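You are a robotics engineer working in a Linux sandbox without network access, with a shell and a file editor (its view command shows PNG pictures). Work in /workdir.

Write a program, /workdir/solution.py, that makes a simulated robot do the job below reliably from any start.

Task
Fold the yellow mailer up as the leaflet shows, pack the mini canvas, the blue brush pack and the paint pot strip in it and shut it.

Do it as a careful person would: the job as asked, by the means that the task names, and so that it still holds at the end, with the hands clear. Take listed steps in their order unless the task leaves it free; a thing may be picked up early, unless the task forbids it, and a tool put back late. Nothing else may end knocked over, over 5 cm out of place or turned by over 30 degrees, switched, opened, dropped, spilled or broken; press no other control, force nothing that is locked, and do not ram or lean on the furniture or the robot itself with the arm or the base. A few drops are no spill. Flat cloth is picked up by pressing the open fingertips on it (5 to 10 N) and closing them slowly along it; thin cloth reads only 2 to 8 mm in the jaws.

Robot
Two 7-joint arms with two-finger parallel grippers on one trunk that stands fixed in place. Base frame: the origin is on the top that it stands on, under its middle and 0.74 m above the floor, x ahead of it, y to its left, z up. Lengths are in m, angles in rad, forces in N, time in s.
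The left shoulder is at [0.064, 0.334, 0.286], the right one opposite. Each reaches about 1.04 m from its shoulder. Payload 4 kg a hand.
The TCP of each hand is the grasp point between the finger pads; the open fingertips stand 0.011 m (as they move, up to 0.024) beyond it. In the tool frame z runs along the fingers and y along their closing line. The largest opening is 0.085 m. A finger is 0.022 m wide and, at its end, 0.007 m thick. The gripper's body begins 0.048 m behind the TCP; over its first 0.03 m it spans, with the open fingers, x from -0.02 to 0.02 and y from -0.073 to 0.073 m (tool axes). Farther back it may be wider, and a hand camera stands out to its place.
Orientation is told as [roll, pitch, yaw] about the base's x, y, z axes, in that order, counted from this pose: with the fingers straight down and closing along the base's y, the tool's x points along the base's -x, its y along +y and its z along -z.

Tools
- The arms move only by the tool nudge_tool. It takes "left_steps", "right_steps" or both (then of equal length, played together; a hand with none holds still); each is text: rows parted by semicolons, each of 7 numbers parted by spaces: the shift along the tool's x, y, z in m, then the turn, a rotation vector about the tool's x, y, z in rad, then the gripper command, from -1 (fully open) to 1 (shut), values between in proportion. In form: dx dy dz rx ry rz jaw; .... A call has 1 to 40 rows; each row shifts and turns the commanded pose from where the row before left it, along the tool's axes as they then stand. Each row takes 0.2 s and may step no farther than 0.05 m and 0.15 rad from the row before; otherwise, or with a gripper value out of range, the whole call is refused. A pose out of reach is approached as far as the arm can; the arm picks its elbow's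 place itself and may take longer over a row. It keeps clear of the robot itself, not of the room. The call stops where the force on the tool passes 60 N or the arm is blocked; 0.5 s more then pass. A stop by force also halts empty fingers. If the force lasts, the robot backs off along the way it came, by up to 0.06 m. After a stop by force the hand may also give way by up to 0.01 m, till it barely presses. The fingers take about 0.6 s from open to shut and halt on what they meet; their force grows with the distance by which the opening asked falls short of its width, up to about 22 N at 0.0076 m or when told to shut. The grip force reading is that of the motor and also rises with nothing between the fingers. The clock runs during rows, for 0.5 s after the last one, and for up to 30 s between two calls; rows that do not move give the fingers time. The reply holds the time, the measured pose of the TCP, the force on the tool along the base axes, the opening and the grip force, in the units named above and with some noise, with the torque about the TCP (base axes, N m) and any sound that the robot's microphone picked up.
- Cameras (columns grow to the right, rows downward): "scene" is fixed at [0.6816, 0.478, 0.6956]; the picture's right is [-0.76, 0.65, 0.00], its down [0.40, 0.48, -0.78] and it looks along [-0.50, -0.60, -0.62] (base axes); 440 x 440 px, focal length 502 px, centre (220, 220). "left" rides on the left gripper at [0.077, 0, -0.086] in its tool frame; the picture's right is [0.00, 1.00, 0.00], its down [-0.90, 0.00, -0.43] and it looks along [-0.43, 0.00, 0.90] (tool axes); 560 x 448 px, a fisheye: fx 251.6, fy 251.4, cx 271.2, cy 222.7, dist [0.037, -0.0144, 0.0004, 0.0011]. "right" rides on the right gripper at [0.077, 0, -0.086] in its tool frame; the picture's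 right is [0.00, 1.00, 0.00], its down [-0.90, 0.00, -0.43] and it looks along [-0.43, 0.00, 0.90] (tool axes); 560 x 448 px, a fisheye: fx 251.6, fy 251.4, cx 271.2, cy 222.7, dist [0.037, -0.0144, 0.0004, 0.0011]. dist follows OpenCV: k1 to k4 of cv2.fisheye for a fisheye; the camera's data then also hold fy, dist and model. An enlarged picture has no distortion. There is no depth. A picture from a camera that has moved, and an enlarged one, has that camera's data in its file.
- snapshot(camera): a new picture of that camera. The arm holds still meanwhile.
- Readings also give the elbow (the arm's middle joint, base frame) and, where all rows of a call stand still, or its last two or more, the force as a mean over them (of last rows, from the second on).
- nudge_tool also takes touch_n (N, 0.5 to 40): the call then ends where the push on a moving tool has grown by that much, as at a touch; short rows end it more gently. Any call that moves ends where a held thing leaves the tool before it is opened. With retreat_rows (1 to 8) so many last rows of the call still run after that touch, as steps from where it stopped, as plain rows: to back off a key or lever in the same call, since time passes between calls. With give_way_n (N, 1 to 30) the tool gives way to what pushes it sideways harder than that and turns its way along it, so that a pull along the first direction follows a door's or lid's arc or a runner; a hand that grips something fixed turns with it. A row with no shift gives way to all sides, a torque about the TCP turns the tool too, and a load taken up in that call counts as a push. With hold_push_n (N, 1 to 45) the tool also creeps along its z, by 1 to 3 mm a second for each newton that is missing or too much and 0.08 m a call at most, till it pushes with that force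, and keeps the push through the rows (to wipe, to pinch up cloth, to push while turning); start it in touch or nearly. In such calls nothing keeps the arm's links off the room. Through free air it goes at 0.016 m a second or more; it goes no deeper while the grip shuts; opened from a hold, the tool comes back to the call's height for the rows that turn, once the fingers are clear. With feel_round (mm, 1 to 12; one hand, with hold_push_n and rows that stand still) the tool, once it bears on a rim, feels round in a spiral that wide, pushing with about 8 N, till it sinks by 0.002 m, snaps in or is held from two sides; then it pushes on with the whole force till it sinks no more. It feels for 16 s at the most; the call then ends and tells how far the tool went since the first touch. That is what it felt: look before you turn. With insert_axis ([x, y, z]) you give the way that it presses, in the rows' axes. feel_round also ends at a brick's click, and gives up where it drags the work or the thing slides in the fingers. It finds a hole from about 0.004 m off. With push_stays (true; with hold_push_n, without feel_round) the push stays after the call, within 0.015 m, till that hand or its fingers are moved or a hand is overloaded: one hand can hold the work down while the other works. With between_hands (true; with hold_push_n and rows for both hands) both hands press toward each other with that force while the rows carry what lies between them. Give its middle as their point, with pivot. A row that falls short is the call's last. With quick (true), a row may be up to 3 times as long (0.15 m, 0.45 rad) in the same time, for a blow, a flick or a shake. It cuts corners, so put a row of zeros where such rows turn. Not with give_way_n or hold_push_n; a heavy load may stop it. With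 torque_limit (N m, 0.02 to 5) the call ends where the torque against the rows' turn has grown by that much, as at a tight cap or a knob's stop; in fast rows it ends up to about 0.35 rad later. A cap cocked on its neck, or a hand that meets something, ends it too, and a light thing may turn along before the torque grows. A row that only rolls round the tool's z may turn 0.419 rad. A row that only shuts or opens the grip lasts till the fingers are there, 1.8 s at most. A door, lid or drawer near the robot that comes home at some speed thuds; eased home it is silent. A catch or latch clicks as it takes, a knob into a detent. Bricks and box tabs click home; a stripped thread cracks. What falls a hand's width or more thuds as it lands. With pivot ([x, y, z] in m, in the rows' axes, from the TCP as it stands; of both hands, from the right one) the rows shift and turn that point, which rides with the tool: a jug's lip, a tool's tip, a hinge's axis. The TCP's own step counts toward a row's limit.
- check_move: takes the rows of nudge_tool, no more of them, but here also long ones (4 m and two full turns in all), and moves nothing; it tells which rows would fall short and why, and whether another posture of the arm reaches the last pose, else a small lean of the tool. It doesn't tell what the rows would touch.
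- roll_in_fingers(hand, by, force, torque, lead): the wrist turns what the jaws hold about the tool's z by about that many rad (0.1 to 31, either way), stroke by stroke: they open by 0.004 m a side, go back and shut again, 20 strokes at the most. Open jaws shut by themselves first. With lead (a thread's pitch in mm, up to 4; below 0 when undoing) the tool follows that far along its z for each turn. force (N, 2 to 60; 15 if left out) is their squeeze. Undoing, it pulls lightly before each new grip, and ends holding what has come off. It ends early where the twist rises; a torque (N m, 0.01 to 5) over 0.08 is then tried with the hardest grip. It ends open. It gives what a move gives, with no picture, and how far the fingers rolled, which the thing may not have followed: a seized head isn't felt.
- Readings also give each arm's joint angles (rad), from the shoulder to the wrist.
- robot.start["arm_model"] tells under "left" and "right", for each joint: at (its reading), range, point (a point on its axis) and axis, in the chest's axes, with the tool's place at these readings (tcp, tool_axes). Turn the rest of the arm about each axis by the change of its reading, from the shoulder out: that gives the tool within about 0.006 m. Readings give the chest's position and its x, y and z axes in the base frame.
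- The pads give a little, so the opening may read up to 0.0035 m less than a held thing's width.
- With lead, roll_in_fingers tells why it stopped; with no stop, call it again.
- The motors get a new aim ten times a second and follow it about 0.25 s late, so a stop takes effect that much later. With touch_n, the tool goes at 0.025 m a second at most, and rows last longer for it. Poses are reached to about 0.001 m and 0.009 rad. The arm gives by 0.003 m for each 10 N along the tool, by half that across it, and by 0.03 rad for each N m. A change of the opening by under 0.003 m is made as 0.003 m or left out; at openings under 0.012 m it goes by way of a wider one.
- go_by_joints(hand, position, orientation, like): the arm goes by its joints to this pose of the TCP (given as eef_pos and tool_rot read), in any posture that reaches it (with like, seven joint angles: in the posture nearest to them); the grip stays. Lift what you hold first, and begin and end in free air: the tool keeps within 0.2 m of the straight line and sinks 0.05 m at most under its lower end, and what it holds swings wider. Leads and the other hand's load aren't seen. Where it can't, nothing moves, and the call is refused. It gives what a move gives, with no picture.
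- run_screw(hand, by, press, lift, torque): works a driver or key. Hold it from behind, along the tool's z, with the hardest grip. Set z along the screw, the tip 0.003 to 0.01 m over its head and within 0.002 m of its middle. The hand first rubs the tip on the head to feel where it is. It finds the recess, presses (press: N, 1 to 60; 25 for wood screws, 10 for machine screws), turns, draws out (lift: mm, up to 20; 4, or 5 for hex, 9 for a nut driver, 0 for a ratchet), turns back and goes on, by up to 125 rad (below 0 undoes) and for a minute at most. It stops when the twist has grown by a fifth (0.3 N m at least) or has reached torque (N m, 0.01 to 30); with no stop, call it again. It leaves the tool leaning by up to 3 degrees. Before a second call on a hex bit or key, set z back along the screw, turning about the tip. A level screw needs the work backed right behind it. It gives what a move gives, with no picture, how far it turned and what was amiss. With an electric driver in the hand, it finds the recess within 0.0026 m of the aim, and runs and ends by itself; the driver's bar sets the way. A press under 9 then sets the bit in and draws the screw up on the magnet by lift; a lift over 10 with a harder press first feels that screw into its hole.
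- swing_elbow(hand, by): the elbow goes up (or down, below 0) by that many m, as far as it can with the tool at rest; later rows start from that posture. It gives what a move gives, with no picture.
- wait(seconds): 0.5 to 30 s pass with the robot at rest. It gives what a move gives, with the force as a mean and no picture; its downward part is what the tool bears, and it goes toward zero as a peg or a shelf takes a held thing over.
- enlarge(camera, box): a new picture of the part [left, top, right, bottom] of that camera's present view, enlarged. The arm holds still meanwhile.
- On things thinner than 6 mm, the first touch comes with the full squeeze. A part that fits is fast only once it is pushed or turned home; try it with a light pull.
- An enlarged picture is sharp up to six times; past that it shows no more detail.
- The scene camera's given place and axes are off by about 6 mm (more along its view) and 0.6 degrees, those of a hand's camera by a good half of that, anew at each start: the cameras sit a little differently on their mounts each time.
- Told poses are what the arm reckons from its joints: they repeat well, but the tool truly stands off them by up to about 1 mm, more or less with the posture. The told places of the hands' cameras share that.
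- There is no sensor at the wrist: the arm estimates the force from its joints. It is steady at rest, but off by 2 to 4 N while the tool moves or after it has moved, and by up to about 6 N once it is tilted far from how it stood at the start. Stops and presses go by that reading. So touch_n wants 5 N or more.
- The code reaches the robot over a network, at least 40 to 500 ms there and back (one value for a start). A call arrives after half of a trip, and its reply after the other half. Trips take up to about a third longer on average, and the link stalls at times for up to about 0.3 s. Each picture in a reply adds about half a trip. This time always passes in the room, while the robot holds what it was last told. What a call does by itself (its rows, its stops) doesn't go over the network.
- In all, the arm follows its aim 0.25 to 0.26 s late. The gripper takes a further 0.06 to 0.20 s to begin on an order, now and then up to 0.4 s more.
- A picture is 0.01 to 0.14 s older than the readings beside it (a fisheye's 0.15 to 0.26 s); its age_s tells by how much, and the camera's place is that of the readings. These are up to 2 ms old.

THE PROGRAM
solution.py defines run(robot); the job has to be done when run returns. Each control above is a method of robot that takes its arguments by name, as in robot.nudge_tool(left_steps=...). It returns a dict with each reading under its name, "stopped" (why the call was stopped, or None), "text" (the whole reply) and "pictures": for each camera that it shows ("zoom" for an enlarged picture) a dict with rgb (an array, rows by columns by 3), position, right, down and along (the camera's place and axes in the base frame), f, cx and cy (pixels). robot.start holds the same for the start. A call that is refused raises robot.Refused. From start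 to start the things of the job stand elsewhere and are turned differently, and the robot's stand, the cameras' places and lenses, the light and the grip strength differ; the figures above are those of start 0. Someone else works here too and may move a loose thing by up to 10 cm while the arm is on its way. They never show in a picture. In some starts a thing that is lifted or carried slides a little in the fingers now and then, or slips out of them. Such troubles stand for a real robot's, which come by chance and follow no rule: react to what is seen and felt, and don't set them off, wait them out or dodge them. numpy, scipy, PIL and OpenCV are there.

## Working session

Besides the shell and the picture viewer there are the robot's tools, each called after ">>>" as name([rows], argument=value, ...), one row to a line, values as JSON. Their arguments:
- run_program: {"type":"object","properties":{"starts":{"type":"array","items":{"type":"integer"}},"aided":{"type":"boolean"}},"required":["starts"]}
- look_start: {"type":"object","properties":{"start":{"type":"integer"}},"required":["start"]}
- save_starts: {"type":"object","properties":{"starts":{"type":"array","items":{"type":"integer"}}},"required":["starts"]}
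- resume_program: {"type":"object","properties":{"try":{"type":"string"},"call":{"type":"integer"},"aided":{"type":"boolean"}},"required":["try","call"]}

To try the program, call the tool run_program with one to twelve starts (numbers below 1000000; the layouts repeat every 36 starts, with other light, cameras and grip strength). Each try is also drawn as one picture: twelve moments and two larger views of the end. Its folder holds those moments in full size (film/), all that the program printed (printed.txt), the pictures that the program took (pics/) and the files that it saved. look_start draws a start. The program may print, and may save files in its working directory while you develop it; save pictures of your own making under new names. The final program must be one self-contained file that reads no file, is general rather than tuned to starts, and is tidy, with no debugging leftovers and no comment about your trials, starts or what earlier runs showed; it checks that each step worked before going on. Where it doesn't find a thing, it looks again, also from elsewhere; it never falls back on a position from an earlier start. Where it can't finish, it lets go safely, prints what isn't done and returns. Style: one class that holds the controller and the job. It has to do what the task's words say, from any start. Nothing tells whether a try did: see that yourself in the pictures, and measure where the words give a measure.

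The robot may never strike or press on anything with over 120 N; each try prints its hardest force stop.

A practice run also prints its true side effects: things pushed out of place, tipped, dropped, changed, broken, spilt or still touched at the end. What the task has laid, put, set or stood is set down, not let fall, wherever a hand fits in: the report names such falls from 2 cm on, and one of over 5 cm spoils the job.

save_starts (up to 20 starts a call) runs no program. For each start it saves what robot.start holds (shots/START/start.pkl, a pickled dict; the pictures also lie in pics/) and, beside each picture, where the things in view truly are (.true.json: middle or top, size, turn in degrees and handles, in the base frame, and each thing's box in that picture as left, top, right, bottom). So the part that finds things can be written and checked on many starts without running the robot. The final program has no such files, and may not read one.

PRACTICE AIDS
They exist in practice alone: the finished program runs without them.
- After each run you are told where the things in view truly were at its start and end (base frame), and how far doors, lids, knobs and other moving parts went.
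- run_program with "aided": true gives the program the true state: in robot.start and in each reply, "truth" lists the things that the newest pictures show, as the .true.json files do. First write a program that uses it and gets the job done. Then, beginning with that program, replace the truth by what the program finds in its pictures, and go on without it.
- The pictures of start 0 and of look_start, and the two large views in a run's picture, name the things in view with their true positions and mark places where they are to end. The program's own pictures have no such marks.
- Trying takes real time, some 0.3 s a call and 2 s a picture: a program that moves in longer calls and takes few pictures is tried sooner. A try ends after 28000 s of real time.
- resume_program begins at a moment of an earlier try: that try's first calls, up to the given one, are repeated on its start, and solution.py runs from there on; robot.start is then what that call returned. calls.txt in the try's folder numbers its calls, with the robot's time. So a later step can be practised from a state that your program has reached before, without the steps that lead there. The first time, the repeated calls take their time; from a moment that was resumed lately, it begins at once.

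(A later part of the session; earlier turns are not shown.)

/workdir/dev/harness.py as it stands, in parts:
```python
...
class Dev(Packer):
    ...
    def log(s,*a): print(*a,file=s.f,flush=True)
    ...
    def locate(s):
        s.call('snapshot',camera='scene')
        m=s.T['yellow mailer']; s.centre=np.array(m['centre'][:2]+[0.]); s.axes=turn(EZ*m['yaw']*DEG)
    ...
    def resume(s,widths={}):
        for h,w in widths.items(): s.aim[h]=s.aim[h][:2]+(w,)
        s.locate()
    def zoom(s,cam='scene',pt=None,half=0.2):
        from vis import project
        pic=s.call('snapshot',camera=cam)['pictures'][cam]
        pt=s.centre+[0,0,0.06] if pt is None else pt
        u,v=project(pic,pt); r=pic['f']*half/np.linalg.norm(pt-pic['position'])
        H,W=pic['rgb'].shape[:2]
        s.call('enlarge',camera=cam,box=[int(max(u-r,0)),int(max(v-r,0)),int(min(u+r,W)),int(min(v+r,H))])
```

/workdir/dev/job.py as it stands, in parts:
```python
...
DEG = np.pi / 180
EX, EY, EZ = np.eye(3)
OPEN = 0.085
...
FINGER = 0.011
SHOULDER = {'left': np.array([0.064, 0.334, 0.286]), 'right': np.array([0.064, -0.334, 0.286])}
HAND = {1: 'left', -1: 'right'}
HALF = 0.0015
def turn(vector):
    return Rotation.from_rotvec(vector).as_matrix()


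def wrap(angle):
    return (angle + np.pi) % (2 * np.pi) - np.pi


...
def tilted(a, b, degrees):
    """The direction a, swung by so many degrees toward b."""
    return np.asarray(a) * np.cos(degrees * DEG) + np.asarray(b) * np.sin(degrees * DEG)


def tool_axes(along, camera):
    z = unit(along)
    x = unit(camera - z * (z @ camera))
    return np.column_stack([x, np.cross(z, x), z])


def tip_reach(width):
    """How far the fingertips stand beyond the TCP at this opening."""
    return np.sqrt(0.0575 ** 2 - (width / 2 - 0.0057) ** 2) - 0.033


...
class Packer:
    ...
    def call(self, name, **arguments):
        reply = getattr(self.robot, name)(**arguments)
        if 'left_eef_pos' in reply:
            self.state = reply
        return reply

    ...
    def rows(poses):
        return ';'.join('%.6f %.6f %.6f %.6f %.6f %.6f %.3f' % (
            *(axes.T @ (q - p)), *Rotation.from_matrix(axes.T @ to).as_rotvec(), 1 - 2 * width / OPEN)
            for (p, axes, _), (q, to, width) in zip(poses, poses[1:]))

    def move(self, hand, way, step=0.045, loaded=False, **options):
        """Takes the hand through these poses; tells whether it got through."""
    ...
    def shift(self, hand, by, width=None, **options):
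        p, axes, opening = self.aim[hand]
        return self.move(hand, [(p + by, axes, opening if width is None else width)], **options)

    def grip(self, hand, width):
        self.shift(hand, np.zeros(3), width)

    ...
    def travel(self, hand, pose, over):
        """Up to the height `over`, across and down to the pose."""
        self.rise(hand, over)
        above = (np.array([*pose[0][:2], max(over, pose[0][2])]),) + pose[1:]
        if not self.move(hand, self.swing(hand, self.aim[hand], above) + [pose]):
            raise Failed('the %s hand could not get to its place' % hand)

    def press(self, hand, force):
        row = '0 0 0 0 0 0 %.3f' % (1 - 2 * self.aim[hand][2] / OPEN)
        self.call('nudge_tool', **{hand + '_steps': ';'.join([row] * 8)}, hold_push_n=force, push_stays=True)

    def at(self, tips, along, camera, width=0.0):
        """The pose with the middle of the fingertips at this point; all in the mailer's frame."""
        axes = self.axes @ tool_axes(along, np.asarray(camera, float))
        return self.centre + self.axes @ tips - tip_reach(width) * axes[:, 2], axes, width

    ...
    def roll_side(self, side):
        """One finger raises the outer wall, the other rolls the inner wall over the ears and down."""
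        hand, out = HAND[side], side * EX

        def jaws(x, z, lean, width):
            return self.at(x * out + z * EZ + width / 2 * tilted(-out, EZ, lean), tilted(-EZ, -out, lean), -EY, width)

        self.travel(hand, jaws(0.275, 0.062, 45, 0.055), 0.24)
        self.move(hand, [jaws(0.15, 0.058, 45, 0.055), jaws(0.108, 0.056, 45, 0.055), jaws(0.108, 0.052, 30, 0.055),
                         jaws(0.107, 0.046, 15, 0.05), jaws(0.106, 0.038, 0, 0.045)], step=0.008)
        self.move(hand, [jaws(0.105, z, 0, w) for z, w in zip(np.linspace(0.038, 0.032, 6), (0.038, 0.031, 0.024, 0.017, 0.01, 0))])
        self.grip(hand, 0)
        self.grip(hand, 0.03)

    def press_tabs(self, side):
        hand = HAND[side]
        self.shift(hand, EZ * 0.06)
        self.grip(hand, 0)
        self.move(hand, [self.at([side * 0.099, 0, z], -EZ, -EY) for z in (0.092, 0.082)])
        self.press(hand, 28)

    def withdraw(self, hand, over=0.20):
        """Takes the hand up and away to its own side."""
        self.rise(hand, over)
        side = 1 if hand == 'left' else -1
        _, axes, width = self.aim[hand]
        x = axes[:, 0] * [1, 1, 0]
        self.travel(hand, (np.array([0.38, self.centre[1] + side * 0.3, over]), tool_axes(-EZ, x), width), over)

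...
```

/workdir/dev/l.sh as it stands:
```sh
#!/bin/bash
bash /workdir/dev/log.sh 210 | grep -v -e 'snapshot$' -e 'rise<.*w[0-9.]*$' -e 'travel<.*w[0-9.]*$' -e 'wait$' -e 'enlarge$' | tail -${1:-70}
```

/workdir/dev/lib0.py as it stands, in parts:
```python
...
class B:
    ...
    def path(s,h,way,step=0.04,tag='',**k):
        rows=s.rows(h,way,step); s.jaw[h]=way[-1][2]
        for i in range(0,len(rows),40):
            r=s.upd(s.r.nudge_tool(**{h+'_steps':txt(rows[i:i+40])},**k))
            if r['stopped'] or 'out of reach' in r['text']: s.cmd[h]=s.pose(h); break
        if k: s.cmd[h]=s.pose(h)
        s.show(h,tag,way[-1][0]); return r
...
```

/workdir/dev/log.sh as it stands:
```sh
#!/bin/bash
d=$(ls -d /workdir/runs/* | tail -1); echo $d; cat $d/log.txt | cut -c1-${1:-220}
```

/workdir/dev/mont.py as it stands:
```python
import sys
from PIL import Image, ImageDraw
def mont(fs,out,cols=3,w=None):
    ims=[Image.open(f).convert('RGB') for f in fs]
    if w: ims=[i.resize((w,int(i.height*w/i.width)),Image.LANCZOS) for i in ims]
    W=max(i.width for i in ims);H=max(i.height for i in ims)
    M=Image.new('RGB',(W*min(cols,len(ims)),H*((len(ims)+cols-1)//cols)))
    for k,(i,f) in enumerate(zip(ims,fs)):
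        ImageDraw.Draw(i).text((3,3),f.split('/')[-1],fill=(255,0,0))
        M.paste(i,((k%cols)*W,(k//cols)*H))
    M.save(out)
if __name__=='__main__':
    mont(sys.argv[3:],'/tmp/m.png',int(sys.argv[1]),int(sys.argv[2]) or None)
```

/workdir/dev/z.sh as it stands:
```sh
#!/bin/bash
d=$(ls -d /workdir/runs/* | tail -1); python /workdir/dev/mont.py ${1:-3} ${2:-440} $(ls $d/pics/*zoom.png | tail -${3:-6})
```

```bash
bash /workdir/dev/l.sh 100
```

```text
/workdir/runs/027_start19
1 212 locate<resume snapshot fw=86 lfe=89 low=42 rfe=89 lbe=90 row=42 rbe=90 riw=14 liw=18 box(351, -161, 90, 0)
3 219 raise_back_wall L tip[100 115 46] e[1 0 -2] F[0 1 1] w3.1
4 225 raise_back_wall L tip[101 9 43] e[1 1 2] F[3 3 6] w3.1 bw=91 box(353, -160, 89, 0)
5 226 rise<withdraw R tip[-22 -7 21] e[-5 2 -159] F[-1 -1 0] w55.2 STOP stopped in row 2 (right hand): the held thing left the tool; the commanded pose is now the row=37 bw=89 box(360, -160, 90, 2)
6 228 rise<withdraw R tip[-16 -7 180] e[1 1 0] F[0 0 -1] w55.2 box(358, -160, 90, 1)
11 242 roll_side R tip[-84 1 39] e[0 1 1] F[1 -1 2] w45.6 liw=41 lwt=98 low=89 box(361, -160, 90, 0)
12 244 roll_side R tip[-101 1 36] e[4 0 4] F[10 1 9] w21.1 lwt=96 liw=67 rbe=87 box(362, -166, 90, 0)
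13 245 grip<roll_side R tip[-101 1 36] e[4 0 4] F[10 1 9] w20.8
14 247 grip<roll_side R tip[-97 1 38] e[7 1 6] F[2 0 0] w30.4 lwt=90 rbe=89 box(361, -161, 90, 0)
16 249 press_tabs R tip[-105 4 93] e[-1 1 0] F[1 -1 -1] w29.5 liw=40 rbe=86 lwt=60 low=62 box(354, -165, 86, 0)
17 250 grip<press_tabs R tip[-105 4 92] e[-1 1 0] F[1 -1 -1] w0.0 low=52
18 251 press_tabs R tip[-100 2 82] e[-1 2 0] F[1 -1 0] w0.0 liw=46 lwt=68
19 254 press<press_tabs R tip[-99 1 78] e[0 1 -4] F[-1 5 28] w0.0 liw=54 lwt=63
20 255 grip L tip[101 15 47] e[2 -2 5] F[2 1 1] w30.1 lfe=92 lbe=92
21 256 rise<withdraw L tip[103 17 182] e[4 -1 5] F[1 0 3] w30.1 bw=87
22 258 travel<withdraw L tip[300 -19 176] e[0 0 0] F[0 -1 1] w30.1 lfe=94 lbe=94
25 263 travel<roll_side L tip[256 1 81] e[0 1 0] F[4 2 0] w54.9 lfe=96
26 270 roll_side L tip[83 1 39] e[-1 1 0] F[1 1 4] w50.5 riw=44 rwt=99 row=90 rbe=91 rfe=92 lfe=98 lbe=97
27 272 roll_side L tip[95 0 36] e[-10 0 4] F[-12 -1 8] w21.1 rwt=97 riw=66 rfe=90 lfe=100 lbe=100
28 272 grip<roll_side L tip[95 0 36] e[-10 0 4] F[-12 -1 7] w21.1
29 274 grip<roll_side L tip[94 0 37] e[-10 0 5] F[0 0 2] w30.7 rwt=95 riw=60
31 275 press_tabs L tip[106 0 91] e[1 0 -2] F[2 1 1] w30.1 riw=38 rwt=64 row=61 rbe=89 box(355, -164, 86, 0)
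32 277 grip<press_tabs L tip[106 0 90] e[1 0 -2] F[1 1 1] w0.0 row=51
33 278 press_tabs L tip[100 0 80] e[1 0 -2] F[1 1 1] w0.0 riw=43 rwt=72
34 280 press<press_tabs L tip[98 0 77] e[-1 0 -5] F[5 7 28] w0.0 riw=46 rwt=70 rbe=95 rfe=95
35 282 rise<withdraw L tip[100 0 157] e[1 0 -19] F[0 1 -1] w0.0 riw=35 rwt=55
38 286 rise<withdraw R tip[-95 -13 161] e[-1 1 -15] F[1 0 0] w0.0 lfe=90 liw=38 lwt=54 low=50 lbe=91 rfe=92 bw=42 box(337, -163, 86, 42)
40 289 travel<withdraw R tip[-298 -46 175] e[0 0 0] F[1 -1 1] w0.0 rbe=91
```

```bash
cd /workdir; python - <<'E'
s=open('dev/job.py').read()
s=s.replace("jaws(0.107, 0.046, 15, 0.05), jaws(0.106, 0.038, 0, 0.045)], step=0.008)","jaws(0.107, 0.046, 15, 0.05), jaws(0.106, 0.036, 0, 0.045), jaws(0.106, 0.022, 0, 0.045)], step=0.008)")
s=s.replace("np.linspace(0.038, 0.032, 6)","np.linspace(0.022, 0.027, 6)")
s=s.replace('''        self.grip(hand, 0)
        self.grip(hand, 0.03)''','''        self.grip(hand, 0)
        self.grip(hand, 0.014)
        self.grip(hand, 0.03)''')
s=s.replace("self.shift(hand, EZ * 0.06)","self.shift(hand, EZ * 0.075)")
open('dev/job.py','w').write(s)
E
cat > solution.py <<'E'
import sys; sys.path.insert(0,'/workdir/dev')
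from harness import *
def run(robot):
    s=Dev(robot)
    s.resume({'right':0.055,'left':0})
    s.roll_side(-1)
    s.locate()
    s.press_tabs(-1)
    s.grip('left',0.03); s.withdraw('left')
    s.locate()
    s.roll_side(1)
    s.locate()
    s.press_tabs(1)
    s.withdraw('left'); s.withdraw('right')
    s.zoom()
E
```

```text
(no output)
```

>>> resume_program(try="027_start19", call=92, aided=true)

```text
start 19: the program ran to its end; ended at 293 s after 37 calls; force stops 0; side effects: none; picture: runs/028_start19/film.png
truly, at the start (base frame, m): yellow mailer middle [0.353, -0.167, 0.002], turned 97.0 degrees; mini canvas middle [0.088, 0.072, 0.008], turned -94.0 degrees; yellow mailer inside top [0.349, -0.168, 0.003], turned 97.0 degrees; blue brush pack middle [0.246, -0.636, 0.008], turned -137.0 degrees; paint pot strip middle [0.355, 0.215, 0.009], turned 149.0 degrees; yellow mailer right outer wall middle [0.336, -0.027, 0.002], turned to -0.0 degrees (shut 90.0, open 0.0); yellow mailer right front ear middle [0.437, -0.027, 0.002], turned to -0.0 degrees (shut 90.0, open 0.0); yellow mailer right wall top middle [0.331, 0.013, 0.002], turned to 0.0 degrees (shut 90.0, open 0.0); yellow mailer right inner wall middle [0.327, 0.053, 0.002], turned to 0.0 degrees (shut 90.0, open 0.0); yellow mailer front wall middle [0.454, -0.155, 0.002], turned to 0.0 degrees (shut 90.0, open 0.0); yellow mailer right back ear middle [0.238, -0.051, 0.002], turned to 0.0 degrees (shut 90.0, open 0.0); yellow mailer back wall middle [0.252, -0.179, 0.002], turned to -0.0 degrees (shut 90.0, open 0.0); yellow mailer right lid wing middle [0.138, -0.072, 0.002], turned to 0.0 degrees (shut 90.0, open 0.0); yellow mailer left front ear middle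 [0.468, -0.283, 0.002], turned to -0.0 degrees (shut 90.0, open 0.0); yellow mailer left outer wall middle [0.37, -0.307, 0.002], turned to -0.0 degrees (shut 90.0, open 0.0); yellow mailer lid middle [0.153, -0.191, 0.002], turned to -0.0 degrees (shut 90.0, open 0.0)
truly, at the end (base frame, m): yellow mailer middle [0.359, -0.162, 0.002], turned 88.0 degrees; mini canvas middle [0.088, 0.072, 0.008], turned -94.0 degrees; yellow mailer inside top [0.355, -0.162, 0.003], turned 88.0 degrees; blue brush pack middle [0.246, -0.636, 0.008], turned -137.0 degrees; paint pot strip middle [0.355, 0.215, 0.009], turned 149.0 degrees; yellow mailer right lid wing middle [0.297, -0.039, 0.139], turned to 0.1 degrees (shut 90.0, open 0.0); yellow mailer left lid wing middle [0.287, -0.28, 0.139], turned to 0.1 degrees (shut 90.0, open 0.0); yellow mailer left wall top middle [0.354, -0.262, 0.076], turned to 93.8 degrees (shut 90.0, open 0.0); yellow mailer right wall top middle [0.363, -0.062, 0.076], turned to 91.9 degrees (shut 90.0, open 0.0); yellow mailer left outer wall middle [0.354, -0.266, 0.039], turned to 89.6 degrees (shut 90.0, open 0.0); yellow mailer left front ear middle [0.39, -0.264, 0.038], turned to 89.6 degrees (shut 90.0, open 0.0); yellow mailer right outer wall middle [0.363, -0.059, 0.039], turned to 89.6 degrees (shut 90.0, open 0.0); yellow mailer right front ear middle [0.398, -0.064, 0.038], turned to 89.6 degrees (shut 90.0, open 0.0); yellow mailer right inner wall middle [0.363, -0.066, 0.039], turned to 87.6 degrees (shut 90.0, open 0.0); yellow mailer right back ear middle [0.327, -0.061, 0.038], turned to 89.6 degrees (shut 90.0, open 0.0); yellow mailer left back ear middle [0.319, -0.261, 0.038], turned to 89.6 degrees (shut 90.0, open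 0.0)
truly, parts that move: yellow mailer right outer wall turns from 90 (shut) to 0 (open) degrees: -0 at the start, -0 to 90.4 on the way, 89.6 at the end; yellow mailer right front ear turns from 90 (shut) to 0 (open) degrees: -0 at the start, -0 to 90.1 on the way, 89.6 at the end; yellow mailer right wall top turns from 90 (shut) to 0 (open) degrees: 0 at the start, 0 to 99.5 on the way, 91.9 at the end; yellow mailer right inner wall turns from 90 (shut) to 0 (open) degrees: 0 at the start, 0 to 106.9 on the way, 87.6 at the end; yellow mailer front wall turns from 90 (shut) to 0 (open) degrees: 0 at the start, 0 to 89.1 on the way, 89.1 at the end; yellow mailer right back ear turns from 90 (shut) to 0 (open) degrees: 0 at the start, 0 to 90.5 on the way, 89.6 at the end; yellow mailer back wall turns from 90 (shut) to 0 (open) degrees: -0 at the start, -0 to 91.1 on the way, 89 at the end; yellow mailer right lid wing turns from 90 (shut) to 0 (open) degrees: 0 at the start, 0 to 0.1 on the way, 0.1 at the end
```

```bash
bash /workdir/dev/l.sh 100
```

```text
/workdir/runs/028_start19
1 231 locate<resume snapshot rbe=90 rfe=89 row=37 riw=14 bw=89 fw=86 liw=18 box(358, -160, 90, 1)
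2 232 rise<travel R tip[-301 -23 221] e[0 0 1] F[-1 0 -2] w55.2 lbe=90
4 243 roll_side R tip[-84 1 23] e[0 1 1] F[1 0 3] w45.6 liw=48 low=90 lwt=98 lfe=90 box(361, -160, 90, 0)
5 245 roll_side R tip[-105 2 26] e[0 2 -1] F[4 0 -1] w9.6 liw=110 lwt=70 rbe=88 box(361, -165, 89, 1)
6 246 grip<roll_side R tip[-105 2 26] e[0 2 -1] F[4 0 -1] w9.6
7 248 grip<roll_side R tip[-105 2 26] e[0 2 -1] F[3 0 0] w13.6 liw=102 lwt=78 box(360, -164, 89, 1)
8 249 grip<roll_side R tip[-105 2 27] e[0 2 -1] F[2 -1 1] w29.5 box(358, -163, 88, 0)
10 251 press_tabs R tip[-103 -3 103] e[-1 0 0] F[1 -1 0] w29.5
11 252 grip<press_tabs R tip[-103 -3 102] e[-1 1 0] F[2 0 0] w0.0
12 253 press_tabs R tip[-100 1 82] e[-1 1 0] F[1 0 1] w0.0 box(357, -163, 88, 0)
13 255 press<press_tabs R tip[-99 1 77] e[0 1 -5] F[1 5 30] w0.0 ['heard: click, click'] lwt=93 liw=88
14 256 grip L tip[102 16 46] e[0 0 0] F[0 1 1] w30.1
15 258 rise<withdraw L tip[103 16 178] e[1 0 0] F[-1 2 0] w30.1 fw=88 bw=87
16 260 travel<withdraw L tip[300 -13 176] e[0 -1 0] F[1 1 1] w30.1 box(358, -163, 88, 0)
20 271 roll_side L tip[83 0 24] e[0 0 1] F[3 1 6] w50.8 riw=56 row=90 rwt=100 rbe=90
21 274 roll_side L tip[102 1 26] e[-2 1 -1] F[-6 0 1] w9.3 riw=107 rwt=73 liw=86 box(359, -160, 88, 0)
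22 274 grip<roll_side L tip[102 1 26] e[-2 1 -1] F[-6 0 1] w9.3
23 276 grip<roll_side L tip[102 1 26] e[-3 1 -1] F[0 0 0] w14.3 riw=102 rwt=77 box(359, -160, 88, 1)
24 278 grip<roll_side L tip[102 2 26] e[-2 1 -2] F[0 0 1] w30.4
26 279 press_tabs L tip[102 2 102] e[0 1 -1] F[1 1 -1] w30.4
27 280 grip<press_tabs L tip[103 1 100] e[1 0 -2] F[0 0 -1] w0.0 box(359, -161, 88, 1)
28 282 press_tabs L tip[99 1 81] e[0 1 -1] F[0 2 0] w0.0 rwt=79
29 284 press<press_tabs L tip[99 1 77] e[0 1 -5] F[6 7 28] w0.0 ['heard: click, click'] rwt=92 riw=87 box(359, -161, 88, 0)
30 285 rise<withdraw L tip[100 1 157] e[1 0 -18] F[2 0 1] w0.0 bw=89 box(359, -161, 88, 1)
33 289 rise<withdraw R tip[-103 2 160] e[-1 1 -15] F[1 -1 -1] w0.0 box(359, -162, 88, 0)
```

```bash
cd /workdir; cat >> dev/job.py <<'E'

    def slide(self, hand, grasp, x, y, yaw):
        """Slides the mailer to this place by a pinch on one of its walls."""
        self.travel(hand, self.at(*grasp, 0.04), 0.20)
        self.move(hand, [self.at(*grasp)] * 4)
        start, angle = self.centre, np.arctan2(self.axes[1, 0], self.axes[0, 0])
        way = []
        for share in np.linspace(0, 1, 6)[1:]:
            self.centre = start + share * (np.array([x, y, 0]) - start)
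            self.axes = turn(EZ * (angle + share * wrap(yaw - angle)))
            way.append(self.at(*grasp))
        self.move(hand, way, step=0.02)
        self.move(hand, [self.at(*grasp, 0.04)] * 2)

    # ---- lid ----

    def on_tuck(self, lid, tuck, x, depth):
        """A point of the tuck flap and the flap's direction, at these angles of the two creases."""
        flap = tilted(EZ, -EY, lid + tuck)
        return np.array([x, 0.0653, 0.0764]) + 0.1247 * tilted(EZ, -EY, lid) + depth * flap, flap

    def tuck_pinch(self, side, lid, tuck, width=0.0):
        tips, flap = self.on_tuck(lid, tuck, side * 0.025, 0.035)
        return self.at(tips, -flap, side * EX, width)

    def hold_tuck(self, side):
        self.travel(HAND[side], self.tuck_pinch(side, -1, 0, 0.06), 0.32)
        self.move(HAND[side], [self.tuck_pinch(side, -1, 0)] * 4)

    def fold_wing(self, side):
        """One finger sweeps the wing round, then the jaws squeeze it against the lid."""
        hand, out = HAND[side], side * EX
        along = tilted(-out, -EZ, 20)

        def jaws(x, y, width=OPEN):
            return self.at(x * out + (0.0665 + y + width / 2) * EY + 0.145 * EZ, along, EZ, width)

        self.travel(hand, jaws(0.19, 0.03), 0.32)
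        sweep = [jaws(0.135, 0.03)] + [jaws(0.094 + 0.043 * np.cos(a * DEG), np.interp(a, [0, 90, 135], [0.008, 0.003, -0.008]) - 0.043 * np.sin(a * DEG))
                                       for a in range(0, 136, 15)]
        for part in (sweep[:5], sweep[5:8], sweep[8:]):
            self.move(hand, part, step=0.012)
        self.move(hand, [jaws(0.055, 0.0015 - w + gap, w) for w, gap in ((0.065, 0.028), (0.045, 0.014), (0.028, 0.005), (0.018, 0), (0.011, 0))])
        self.call('wait', seconds=6)
        self.move(hand, [jaws(0.055, -0.025, 0.04), jaws(0.06, -0.06), jaws(0.14, -0.06)], step=0.02)

    def crease_tuck(self):
        path = [(-1 - 57 * k / 10, 112 * k / 10) for k in range(11)]
        self.move('right', [self.tuck_pinch(-1, *angles) for angles in path[1:]])
        self.call('wait', seconds=2)
        self.move('right', [self.tuck_pinch(-1, *angles) for angles in path[9:4:-1]])
        self.grip('right', 0.04)
        self.shift('right', -0.06 * self.aim['right'][1][:, 2])

    def tuck_push(self, lid, tuck, depth=0.045, gap=0.0):
        point, flap = self.on_tuck(lid, tuck, -0.025, depth)
        outer = np.cross(flap, EX)
        lean = np.interp(lid + tuck, [90, 160], [0, 10])
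        ahead = tilted(-EY, -EZ, lean)
        rise = outer @ ahead
        tips = point + (HALF + gap) * outer + FINGER * (ahead * np.clip(3 * rise, -1, 1) + outer * (abs(rise) - rise * np.clip(3 * rise, -1, 1)))
        return self.at(tips, tilted(-EZ, EY, lean), -EY)

    def tuck_in(self):
        self.travel('right', self.tuck_push(-29, 57, gap=0.02), 0.30)
        knots = np.array([(-29, 57), (0, 65), (28, 76), (40, 95), (46, 108), (56, 109), (67, 106)])
        for a, b in zip(knots, knots[1:]):
            self.move('right', [self.tuck_push(*angles) for angles in np.linspace(a, b, 6)[1:]], step=0.008)
        self.move('right', [self.tuck_push(67, 106, gap=0.02)])

    def lid_push(self, lid, gap=0.0):
        return self.at(np.array([-0.02, 0.0653, 0.0764]) + 0.105 * tilted(EZ, -EY, lid) + (HALF + gap) * tilted(EY, EZ, lid) - FINGER * EY, -EZ, -EY)

    def press_lid(self):
        self.shift('right', EZ * 0.07)
        self.move('right', [self.lid_push(60, 0.01)])
        self.move('right', [self.lid_push(a) for a in range(65, 91, 5)], step=0.008)
        self.press('right', 8)
        self.call('wait', seconds=10)
E
cat >> dev/harness.py <<'E'
    def pack0(s,name,hand,z,camera):
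        s.call('snapshot',camera='scene'); t=s.T[name]
        c=np.array(t['centre'][:2]+[0.003]); u=tilted(EX,EY,t['yaw']); w=t['size'][1]
        b=c-SHOULDER[hand]
        if u@b<0: u=-u
        R=tool_axes(-EZ,u)
        pose=(c+EZ*tip_reach(w),R,min(w+0.03,OPEN))
        r=s.robot.check_move(**{hand+'_steps':s.rows([s.aim[hand],(pose[0]+EZ*0.2,R,OPEN),pose])}); s.log(r['text'][:300], list(r.keys()))
        s.travel(hand,pose,0.2)
        s.grip(hand,0); s.rise(hand,0.05); s.call('snapshot',camera=hand)
        p,R,_=s.at([0,-0.002,z+0.003],-EZ,camera,w)
        s.travel(hand,(p+EZ*0.012,R,0),0.15)
        s.shift(hand,-EZ*0.02,touch_n=6,step=0.004)
        s.grip(hand,w+0.008); s.rise(hand,0.15); s.call('snapshot',camera=hand)
        s.log(s.T[name])
E
cat > solution.py <<'E'
import sys; sys.path.insert(0,'/workdir/dev')
from harness import *
def run(robot):
    s=Dev(robot)
    s.resume({'right':0,'left':0})
    s.slide('right',([-0.1,-0.005,0.045],-EZ,-EY),0.30,-0.24,np.pi/2)
    s.withdraw('right'); s.locate()
    s.pack0('mini canvas','left',0.003,-EY)
    s.withdraw('left'); s.locate()
    s.pack0('blue brush pack','right',0.019,EX)
    s.withdraw('right'); s.locate()
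    s.pack0('paint pot strip','left',0.035,-EX)
    s.withdraw('left'); s.locate(); s.zoom()
E
```

```text
(no output)
```

>>> resume_program(try="028_start19", call=127, aided=true)

```text
start 19: the program crashed; ended at 372 s after 47 calls; force stops 0; side effects: kit paints is still touched; picture: runs/029_start19/film.png
truly, at the start (base frame, m): yellow mailer middle [0.353, -0.167, 0.002], turned 97.0 degrees; mini canvas middle [0.088, 0.072, 0.008], turned -94.0 degrees; yellow mailer inside top [0.349, -0.168, 0.003], turned 97.0 degrees; blue brush pack middle [0.246, -0.636, 0.008], turned -137.0 degrees; paint pot strip middle [0.355, 0.215, 0.009], turned 149.0 degrees; yellow mailer right outer wall middle [0.336, -0.027, 0.002], turned to -0.0 degrees (shut 90.0, open 0.0); yellow mailer right front ear middle [0.437, -0.027, 0.002], turned to -0.0 degrees (shut 90.0, open 0.0); yellow mailer right wall top middle [0.331, 0.013, 0.002], turned to 0.0 degrees (shut 90.0, open 0.0); yellow mailer right inner wall middle [0.327, 0.053, 0.002], turned to 0.0 degrees (shut 90.0, open 0.0); yellow mailer front wall middle [0.454, -0.155, 0.002], turned to 0.0 degrees (shut 90.0, open 0.0); yellow mailer right back ear middle [0.238, -0.051, 0.002], turned to 0.0 degrees (shut 90.0, open 0.0); yellow mailer back wall middle [0.252, -0.179, 0.002], turned to -0.0 degrees (shut 90.0, open 0.0); yellow mailer right lid wing middle [0.138, -0.072, 0.002], turned to 0.0 degrees (shut 90.0, open 0.0); yellow mailer left front ear middle [0.468, -0.283, 0.002], turned to -0.0 degrees (shut 90.0, open 0.0); yellow mailer left outer wall middle [0.37, -0.307, 0.002], turned to -0.0 degrees (shut 90.0, open 0.0); yellow mailer lid middle [0.153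, -0.191, 0.002], turned to -0.0 degrees (shut 90.0, open 0.0)
truly, at the end (base frame, m): yellow mailer middle [0.354, -0.466, 0.002], turned 39.0 degrees; yellow mailer inside top [0.352, -0.463, 0.003], turned 39.0 degrees; blue brush pack middle [0.355, -0.47, 0.011], turned 39.0 degrees; paint pot strip middle [0.432, -0.282, 0.131], turned 58.0 degrees; yellow mailer right lid wing middle [0.41, -0.344, 0.139], turned to 1.3 degrees (shut 90.0, open 0.0); yellow mailer right wall top middle [0.433, -0.404, 0.076], turned to 91.5 degrees (shut 90.0, open 0.0); yellow mailer right outer wall middle [0.435, -0.402, 0.039], turned to 89.6 degrees (shut 90.0, open 0.0); yellow mailer right inner wall middle [0.43, -0.406, 0.039], turned to 87.9 degrees (shut 90.0, open 0.0); yellow mailer lid middle [0.316, -0.418, 0.139], turned to 1.5 degrees (shut 90.0, open 0.0); yellow mailer right front ear middle [0.455, -0.432, 0.038], turned to 89.6 degrees (shut 90.0, open 0.0); yellow mailer left wall top middle [0.276, -0.529, 0.076], turned to 92.6 degrees (shut 90.0, open 0.0); yellow mailer front wall middle [0.395, -0.517, 0.039], turned to 89.4 degrees (shut 90.0, open 0.0); yellow mailer tuck flap middle [0.318, -0.421, 0.235], turned to 0.1 degrees (shut 90.0, open 0.0); yellow mailer back wall middle [0.315, -0.417, 0.039], turned to 90.4 degrees (shut 90.0, open 0.0); yellow mailer left inner wall middle [0.279, -0.527, 0.039], turned to 86.9 degrees (shut 90.0, open 0.0); yellow mailer left lid wing middle [0.222, -0.494, 0.139], turned to 0.1 degrees (shut 90.0, open 0.0)
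truly, parts that move: yellow mailer right outer wall turns from 90 (shut) to 0 (open) degrees: -0 at the start, -0 to 90.4 on the way, 89.6 at the end; yellow mailer right front ear turns from 90 (shut) to 0 (open) degrees: -0 at the start, -0 to 90.1 on the way, 89.6 at the end; yellow mailer right wall top turns from 90 (shut) to 0 (open) degrees: 0 at the start, 0 to 99.5 on the way, 91.5 at the end; yellow mailer right inner wall turns from 90 (shut) to 0 (open) degrees: 0 at the start, 0 to 106.9 on the way, 87.9 at the end; yellow mailer front wall turns from 90 (shut) to 0 (open) degrees: 0 at the start, 0 to 89.4 on the way, 89.4 at the end; yellow mailer right back ear turns from 90 (shut) to 0 (open) degrees: 0 at the start, 0 to 90.1 on the way, 89.6 at the end; yellow mailer back wall turns from 90 (shut) to 0 (open) degrees: -0 at the start, -0 to 90.4 on the way, 90.4 at the end; yellow mailer right lid wing turns from 90 (shut) to 0 (open) degrees: 0 at the start, 0 to 1.3 on the way, 1.3 at the end
Traceback (most recent call last):
  File "solution.py", line 12, in run
    s.pack0('paint pot strip','left',0.035,-EX)
    ~~~~~~~^^^^^^^^^^^^^^^^^^^^^^^^^^^^^^^^^^^^
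  File "/workdir/dev/harness.py", line 69, in pack0
    s.travel(hand,(p+EZ*0.012,R,0),0.15)
    ~~~~~~~~^^^^^^^^^^^^^^^^^^^^^^^^^^^^
  File "/workdir/dev/job.py", line 140, in travel
    raise Failed('the %s hand could not get to its place' % hand)
job.Failed: the left hand could not get to its place
```

```bash
cd /workdir; bash /workdir/dev/l.sh 100; d=$(ls -d runs/* | tail -1); python dev/mont.py 4 400 $(ls $d/pics/*{left,right,zoom}.png | sort | tail -7)
```

```text
/workdir/runs/029_start19
1 293 locate<resume snapshot lwt=94 rwt=92 low=90 lfe=90 row=90 liw=86 rfe=90 riw=88 rbe=90 box(359, -162, 88, 0)
2 296 travel<slide R tip[-99 -4 44] e[1 1 -1] F[1 0 0] w40.0 lbe=90 fw=89 bw=89
3 298 slide R tip[-100 -5 44] e[0 0 -1] F[1 0 1] w9.6 box(359, -161, 88, 0)
4 299 slide R tip[-100 -4 45] e[0 1 0] F[1 0 1] w9.6 box(299, -240, 90, 0)
5 301 slide R tip[-100 -5 44] e[0 0 -1] F[0 0 1] w39.7
every row is in reach ['stopped', 'text', 'every row is in reach', 'truth', 'pictures']
11 311 grip<pack0 L tip[312 211 2] e[0 0 -1] F[0 0 1] w53.9
15 318 travel<pack0 L tip[0 -2 18] e[0 0 0] F[0 1 1] w53.9 l=2 box(416, -326, 47, 0)
16 320 pack0 L tip[0 -2 2] e[0 -1 4] F[2 2 3] w53.9 STOP stopped in row 5 (left hand): the force on the tool changed by as much as was asked; the c box(416, -327, 47, 0)
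17 321 grip<pack0 L tip[0 -2 4] e[0 0 0] F[2 2 2] w62.0
{'name': 'mini canvas', 'centre': [0.301, -0.24, 0.008], 'size': [0.08, 0.054, 0.016], 'yaw': 0.0, 'tilt': 0, 'foot_top_z': [0.0, 0.016]}
every row is in reach ['stopped', 'text', 'every row is in reach', 'truth', 'pictures']
25 338 grip<pack0 R tip[-343 -86 3] e[-1 0 0] F[1 0 0] w33.5
29 349 travel<pack0 R tip[0 -2 64] e[0 0 -1] F[1 1 0] w33.5 l=-1
31 352 pack0 R tip[0 -3 14] e[0 -1 0] F[0 -1 0] w33.5
32 353 grip<pack0 R tip[0 -3 15] e[0 -1 0] F[0 -1 0] w42.5 box(415, -326, 47, 0)
{'name': 'blue brush pack', 'centre': [0.416, -0.329, 0.011], 'size': [0.14, 0.034, 0.016], 'yaw': 47.0, 'tilt': 0, 'foot_top_z': [0.003, 0.019]}
every row is in reach ['stopped', 'text', 'every row is in reach', 'truth', 'pictures']
40 364 grip<pack0 L tip[355 413 3] e[0 0 0] F[2 1 -1] w26.7
44 372 travel<pack0 L tip[44 18 125] e[44 20 75] F[1 1 1] w26.7 ['left hand out of reach, approached as far as the arm can: row 21 (row 21: joint 4 at its end (1 is at the shoulder); short by 0.017 m and 0.'] lls: cannot access 'runs/029_start19/pics/*zoom.png': No such file or directory
```

View /tmp/m.png

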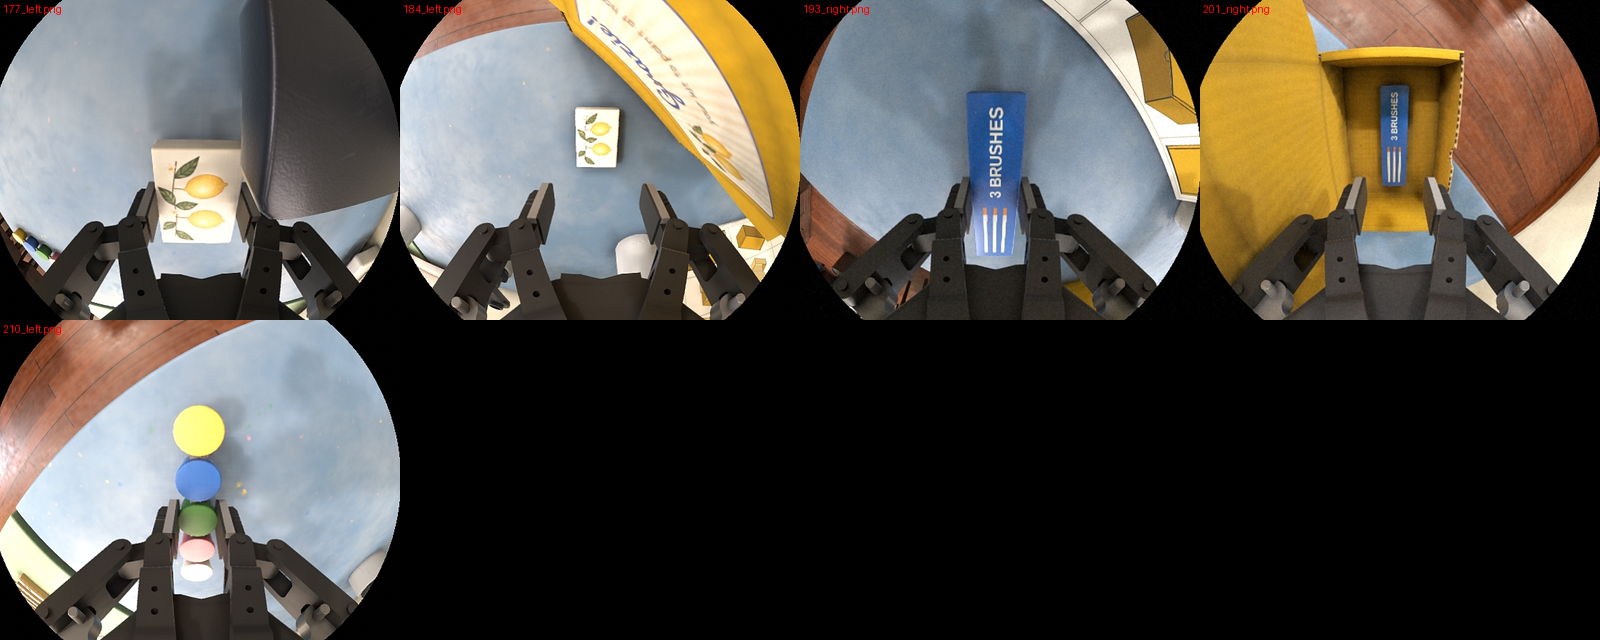

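```bash
cd /workdir; python - <<'E'
h=open('dev/harness.py').read()
h=h.replace('''        s.travel(hand,(p+EZ*0.012,R,0),0.15)
''','''        side=np.sign(s.axes[:,0]@(c-s.centre))
        via=s.centre+s.axes@[side*0.27,-0.01,0.06]
        s.travel(hand,(via,R,0),0.06)
        s.move(hand,[(via+EZ*0.06,R,0),(np.array([*p[:2],0.12]),R,0),(p+EZ*0.012,R,0)])
''').replace("s.rise(hand,0.15); s.call('snapshot',camera=hand)\n        s.log(s.T[name])","s.rise(hand,0.15); s.call('snapshot',camera=hand)\n        s.log(s.T[name]); s.move(hand,[(via+EZ*0.1,R,OPEN)])")
h=h.replace("        r=s.robot.check_move","        #r=s.robot.check_move").replace("s.rise(hand,0.05); s.call('snapshot',camera=hand)","s.rise(hand,0.05)")
open('dev/harness.py','w').write(h)
E
cat > solution.py <<'E'
import sys; sys.path.insert(0,'/workdir/dev')
from harness import *
def run(robot):
    s=Dev(robot)
    s.resume({'right':0.04,'left':0})
    s.withdraw('right'); s.locate()
    s.pack0('mini canvas','left',0.003,-EY); s.locate()
    s.pack0('blue brush pack','right',0.019,EX); s.locate()
    s.pack0('paint pot strip','left',0.035,-EX); s.locate(); s.zoom()
    try:
        s.hold_tuck(1); s.fold_wing(-1); s.zoom()
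        s.grip('left',0.06); s.withdraw('left',0.32); s.locate()
        s.hold_tuck(-1); s.fold_wing(1); s.zoom()
    except Failed as e: s.log(e)
E
```

```text
(no output)
```

>>> resume_program(try="029_start19", call=132, aided=true)

```text
start 19: the program ran to its end; ended at 440 s after 69 calls; force stops 0; side effects: kit box flap is still touched; picture: runs/030_start19/film.png
truly, at the start (base frame, m): yellow mailer middle [0.353, -0.167, 0.002], turned 97.0 degrees; mini canvas middle [0.088, 0.072, 0.008], turned -94.0 degrees; yellow mailer inside top [0.349, -0.168, 0.003], turned 97.0 degrees; blue brush pack middle [0.246, -0.636, 0.008], turned -137.0 degrees; paint pot strip middle [0.355, 0.215, 0.009], turned 149.0 degrees; yellow mailer right outer wall middle [0.336, -0.027, 0.002], turned to -0.0 degrees (shut 90.0, open 0.0); yellow mailer right front ear middle [0.437, -0.027, 0.002], turned to -0.0 degrees (shut 90.0, open 0.0); yellow mailer right wall top middle [0.331, 0.013, 0.002], turned to 0.0 degrees (shut 90.0, open 0.0); yellow mailer right inner wall middle [0.327, 0.053, 0.002], turned to 0.0 degrees (shut 90.0, open 0.0); yellow mailer front wall middle [0.454, -0.155, 0.002], turned to 0.0 degrees (shut 90.0, open 0.0); yellow mailer right back ear middle [0.238, -0.051, 0.002], turned to 0.0 degrees (shut 90.0, open 0.0); yellow mailer back wall middle [0.252, -0.179, 0.002], turned to -0.0 degrees (shut 90.0, open 0.0); yellow mailer right lid wing middle [0.138, -0.072, 0.002], turned to 0.0 degrees (shut 90.0, open 0.0); yellow mailer left front ear middle [0.468, -0.283, 0.002], turned to -0.0 degrees (shut 90.0, open 0.0); yellow mailer left outer wall middle [0.37, -0.307, 0.002], turned to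 -0.0 degrees (shut 90.0, open 0.0); yellow mailer lid middle [0.153, -0.191, 0.002], turned to -0.0 degrees (shut 90.0, open 0.0)
truly, at the end (base frame, m): yellow mailer middle [0.297, -0.24, 0.002], turned 90.0 degrees; mini canvas middle [0.299, -0.241, 0.011], turned -1.0 degrees; yellow mailer inside top [0.293, -0.24, 0.003], turned 90.0 degrees; blue brush pack middle [0.292, -0.243, 0.027], turned 89.0 degrees; paint pot strip middle [0.252, -0.067, 0.009], turned 119.0 degrees; yellow mailer tuck flap middle [0.23, -0.239, 0.235], turned to -0.5 degrees (shut 90.0, open 0.0); yellow mailer lid middle [0.232, -0.239, 0.139], turned to -0.5 degrees (shut 90.0, open 0.0); yellow mailer left lid wing middle [0.259, -0.327, 0.14], turned to 98.9 degrees (shut 90.0, open 0.0); yellow mailer right lid wing middle [0.233, -0.119, 0.139], turned to 0.1 degrees (shut 90.0, open 0.0); yellow mailer left wall top middle [0.296, -0.34, 0.076], turned to 92.9 degrees (shut 90.0, open 0.0); yellow mailer back wall middle [0.233, -0.24, 0.039], turned to 89.8 degrees (shut 90.0, open 0.0); yellow mailer right wall top middle [0.298, -0.14, 0.076], turned to 91.8 degrees (shut 90.0, open 0.0); yellow mailer left inner wall middle [0.296, -0.336, 0.039], turned to 86.6 degrees (shut 90.0, open 0.0); yellow mailer left outer wall middle [0.296, -0.343, 0.039], turned to 89.6 degrees (shut 90.0, open 0.0); yellow mailer left front ear middle [0.332, -0.34, 0.038], turned to 89.6 degrees (shut 90.0, open 0.0); yellow mailer right back ear middle [0.262, -0.14, 0.038], turned to 89.6 degrees (shut 90.0, open 0.0)
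truly, parts that move: yellow mailer right outer wall turns from 90 (shut) to 0 (open) degrees: -0 at the start, -0 to 89.6 on the way, 89.6 at the end; yellow mailer right front ear turns from 90 (shut) to 0 (open) degrees: -0 at the start, -0 to 89.6 on the way, 89.6 at the end; yellow mailer right wall top turns from 90 (shut) to 0 (open) degrees: 0 at the start, 0 to 91.9 on the way, 91.8 at the end; yellow mailer right inner wall turns from 90 (shut) to 0 (open) degrees: 0 at the start, 0 to 87.6 on the way, 87.6 at the end; yellow mailer front wall turns from 90 (shut) to 0 (open) degrees: 0 at the start, 0 to 89.4 on the way, 89.4 at the end; yellow mailer right back ear turns from 90 (shut) to 0 (open) degrees: 0 at the start, 0 to 89.6 on the way, 89.6 at the end; yellow mailer back wall turns from 90 (shut) to 0 (open) degrees: -0 at the start, -0 to 89.8 on the way, 89.8 at the end; yellow mailer right lid wing turns from 90 (shut) to 0 (open) degrees: 0 at the start, 0 to 0.1 on the way, 0.1 at the end
```

```bash
cd /workdir; bash /workdir/dev/l.sh 100;  bash /workdir/dev/z.sh 3 520
```

```text
/workdir/runs/030_start19
1 301 locate<resume snapshot lwt=93 low=90 liw=86 lfe=90 lbe=90 fw=89 bw=89 riw=88 rwt=92 rfe=90 box(299, -240, 90, 0)
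3 305 travel<withdraw R tip[-301 -81 177] e[-1 0 -1] F[1 -1 0] w39.7 row=90
7 311 grip<pack0 L tip[312 211 3] e[0 0 0] F[-1 0 2] w53.9
11 320 pack0 L tip[-1 -2 17] e[-1 0 -1] F[0 0 -1] w53.9
12 322 pack0 L tip[-1 -1 6] e[-1 1 8] F[1 1 1] w53.9 STOP stopped in row 5 (left hand): the force on the tool changed by as much as was asked; the c
13 324 grip<pack0 L tip[-1 -1 7] e[0 0 0] F[1 1 0] w62.0
{'name': 'mini canvas', 'centre': [0.301, -0.24, 0.011], 'size': [0.08, 0.054, 0.016], 'yaw': 0.0, 'tilt': 0, 'foot_top_z': [0.003, 0.019]}
16 329 pack0 L tip[270 -9 149] e[0 1 0] F[1 1 0] w85.0
20 339 grip<pack0 R tip[-397 54 3] e[0 1 0] F[1 0 0] w33.5
24 351 pack0 R tip[0 -3 33] e[0 -1 -1] F[1 -1 0] w33.5
25 353 pack0 R tip[0 -4 21] e[0 -2 7] F[1 0 1] w33.5 STOP stopped in row 6 (right hand): the force on the tool changed by as much as was asked; the 
26 354 grip<pack0 R tip[0 -4 22] e[0 0 0] F[1 -1 0] w42.5
{'name': 'blue brush pack', 'centre': [0.303, -0.242, 0.027], 'size': [0.14, 0.034, 0.016], 'yaw': 89.0, 'tilt': 0, 'foot_top_z': [0.019, 0.035]}
29 358 pack0 R tip[-269 -11 149] e[1 -2 0] F[0 0 1] w84.9
34 365 grip<pack0 L tip[456 -55 3] e[1 1 0] F[1 1 1] w26.7
38 372 pack0 L tip[125 -5 95] e[125 -3 45] F[2 1 1] w0.0 STOP stopped in row 6 (left hand): the held thing left the tool; the commanded pose is now the 
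39 374 pack0 L tip[0 -2 50] e[0 0 1] F[3 2 0] w0.0
40 376 pack0 L tip[0 -2 35] e[-1 0 5] F[1 1 2] w0.0 STOP stopped in row 6 (left hand): the force on the tool changed by as much as was asked; the c
41 377 grip<pack0 L tip[0 -2 35] e[0 0 0] F[2 1 1] w34.7
{'name': 'paint pot strip', 'centre': [0.252, -0.067, 0.009], 'size': [0.143, 0.027, 0.018], 'yaw': 119.0, 'tilt': 180, 'foot_top_z': [0.0, 0.018]}
44 381 pack0 L tip[270 -10 149] e[0 0 1] F[2 1 0] w85.0
50 392 hold_tuck L tip[24 67 236] e[-1 -1 0] F[0 0 -1] w2.8
53 401 fold_wing R tip[-125 85 145] e[-1 1 0] F[-1 2 0] w85.0 llw=38 box(302, -237, 92, 0)
54 403 fold_wing R tip[-94 70 146] e[0 1 1] F[-2 2 -1] w85.0 llw=90 box(303, -237, 91, 0)
55 404 fold_wing R tip[-64 71 145] e[0 1 0] F[0 -1 -1] w85.0 llw=132 l=-2 box(304, -238, 91, 0)
56 406 fold_wing R tip[-55 62 145] e[0 0 0] F[1 -1 0] w11.5 llw=167 l=0 box(297, -240, 90, 0)
58 415 fold_wing R tip[-140 50 145] e[0 0 0] F[2 0 0] w84.9 llw=99 box(297, -239, 90, 0)
61 417 grip L tip[24 67 241] e[-1 -1 0] F[2 0 2] w60.1
66 431 travel<hold_tuck R tip[-25 68 269] e[0 -1 1] F[1 -1 0] w60.1 rbe=90
68 434 hold_tuck R tip[-24 67 237] e[1 -1 1] F[1 -1 0] w3.1 box(297, -240, 90, 0)
69 439 travel<fold_wing L tip[186 108 316] e[-5 -31 173] F[5 1 -2] w84.9 ['left hand out of reach, approached as far as the arm can: row 24 (row 24: joint 4 at its end (1 is at the shoulder); short by 0.005 m a
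the left hand could not get to its place
```

View /tmp/m.png

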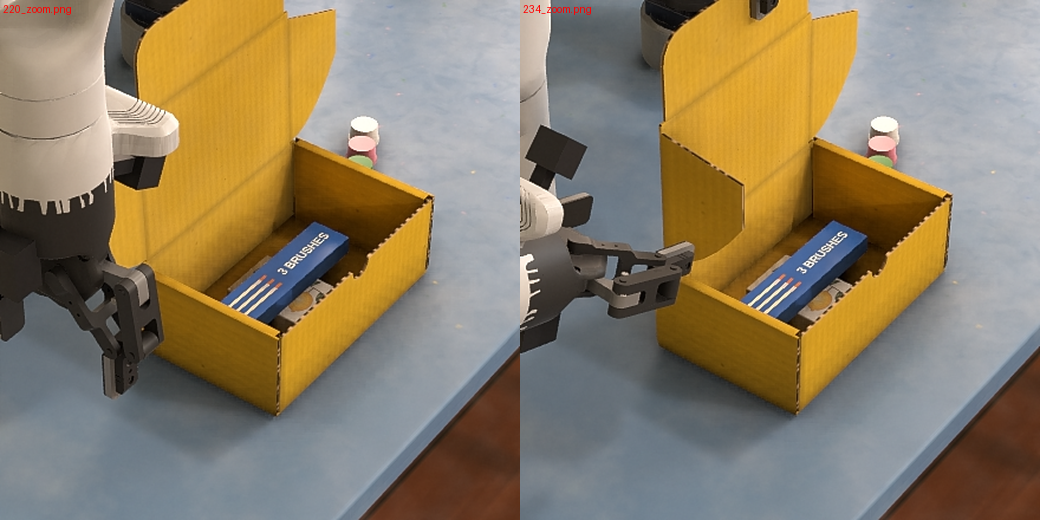

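```bash
cd /workdir; python - <<'E'
s=open('dev/job.py').read()
a=s.index("    def fold_wing"); b=s.index("    def crease_tuck")
s=s[:a]+'''    def fold_wing(self, side):
        """One finger sweeps the wing round, then the jaws squeeze it against the lid."""
        hand, out = HAND[side], side * EX

        def jaws(x, y, width=OPEN):
            along = tilted(-out, -EZ, np.interp(x, [0.055, 0.095, 0.135], [25, 35, 50]))
            return self.at(x * out + (0.0665 + y + width / 2) * EY + 0.145 * EZ, along, EZ, width)

        self.travel(hand, jaws(0.135, 0.028), 0.30)
        angles = np.arange(0, 136, 15)
        behind = np.interp(angles, [0, 90, 135], [0.008, 0.003, -0.008]) - 0.043 * np.sin(angles * DEG)
        self.move(hand, [jaws(0.094 + 0.043 * np.cos(a * DEG), y) for a, y in zip(angles, behind)], step=0.012)
        self.move(hand, [jaws(0.055, 0.0015 - w + gap, w) for w, gap in ((0.065, 0.028), (0.045, 0.014), (0.028, 0.005), (0.018, 0), (0.011, 0))])
        self.call('wait', seconds=5)
        self.move(hand, [jaws(0.055, -0.025, 0.04), jaws(0.06, -0.06), jaws(0.095, -0.06), jaws(0.135, -0.06)], step=0.02)

    def hold_rim(self, side):
        along = tilted(-EZ, -side * EX, 25)
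        self.travel(HAND[side], self.at([side * 0.104, 0.01, 0.086], along, -EY), 0.16)
        self.press(HAND[side], 18)

'''+s[b:]
open('dev/job.py','w').write(s)
E
cat > solution.py <<'E'
import sys; sys.path.insert(0,'/workdir/dev')
from harness import *
def run(robot):
    s=Dev(robot)
    s.resume({'right':0.0,'left':0.06})
    try:
        s.fold_wing(1); s.locate()
        s.hold_rim(1); s.zoom()
        s.crease_tuck(); s.zoom()
        s.tuck_in(); s.zoom()
        s.press_lid(); s.zoom()
        s.rise('right',0.2); s.rise('left',0.2); s.call('wait',seconds=5); s.zoom()
        s.call('wait',seconds=25); s.zoom()
    except Failed as e: s.log(e)
E
```

```text
(no output)
```

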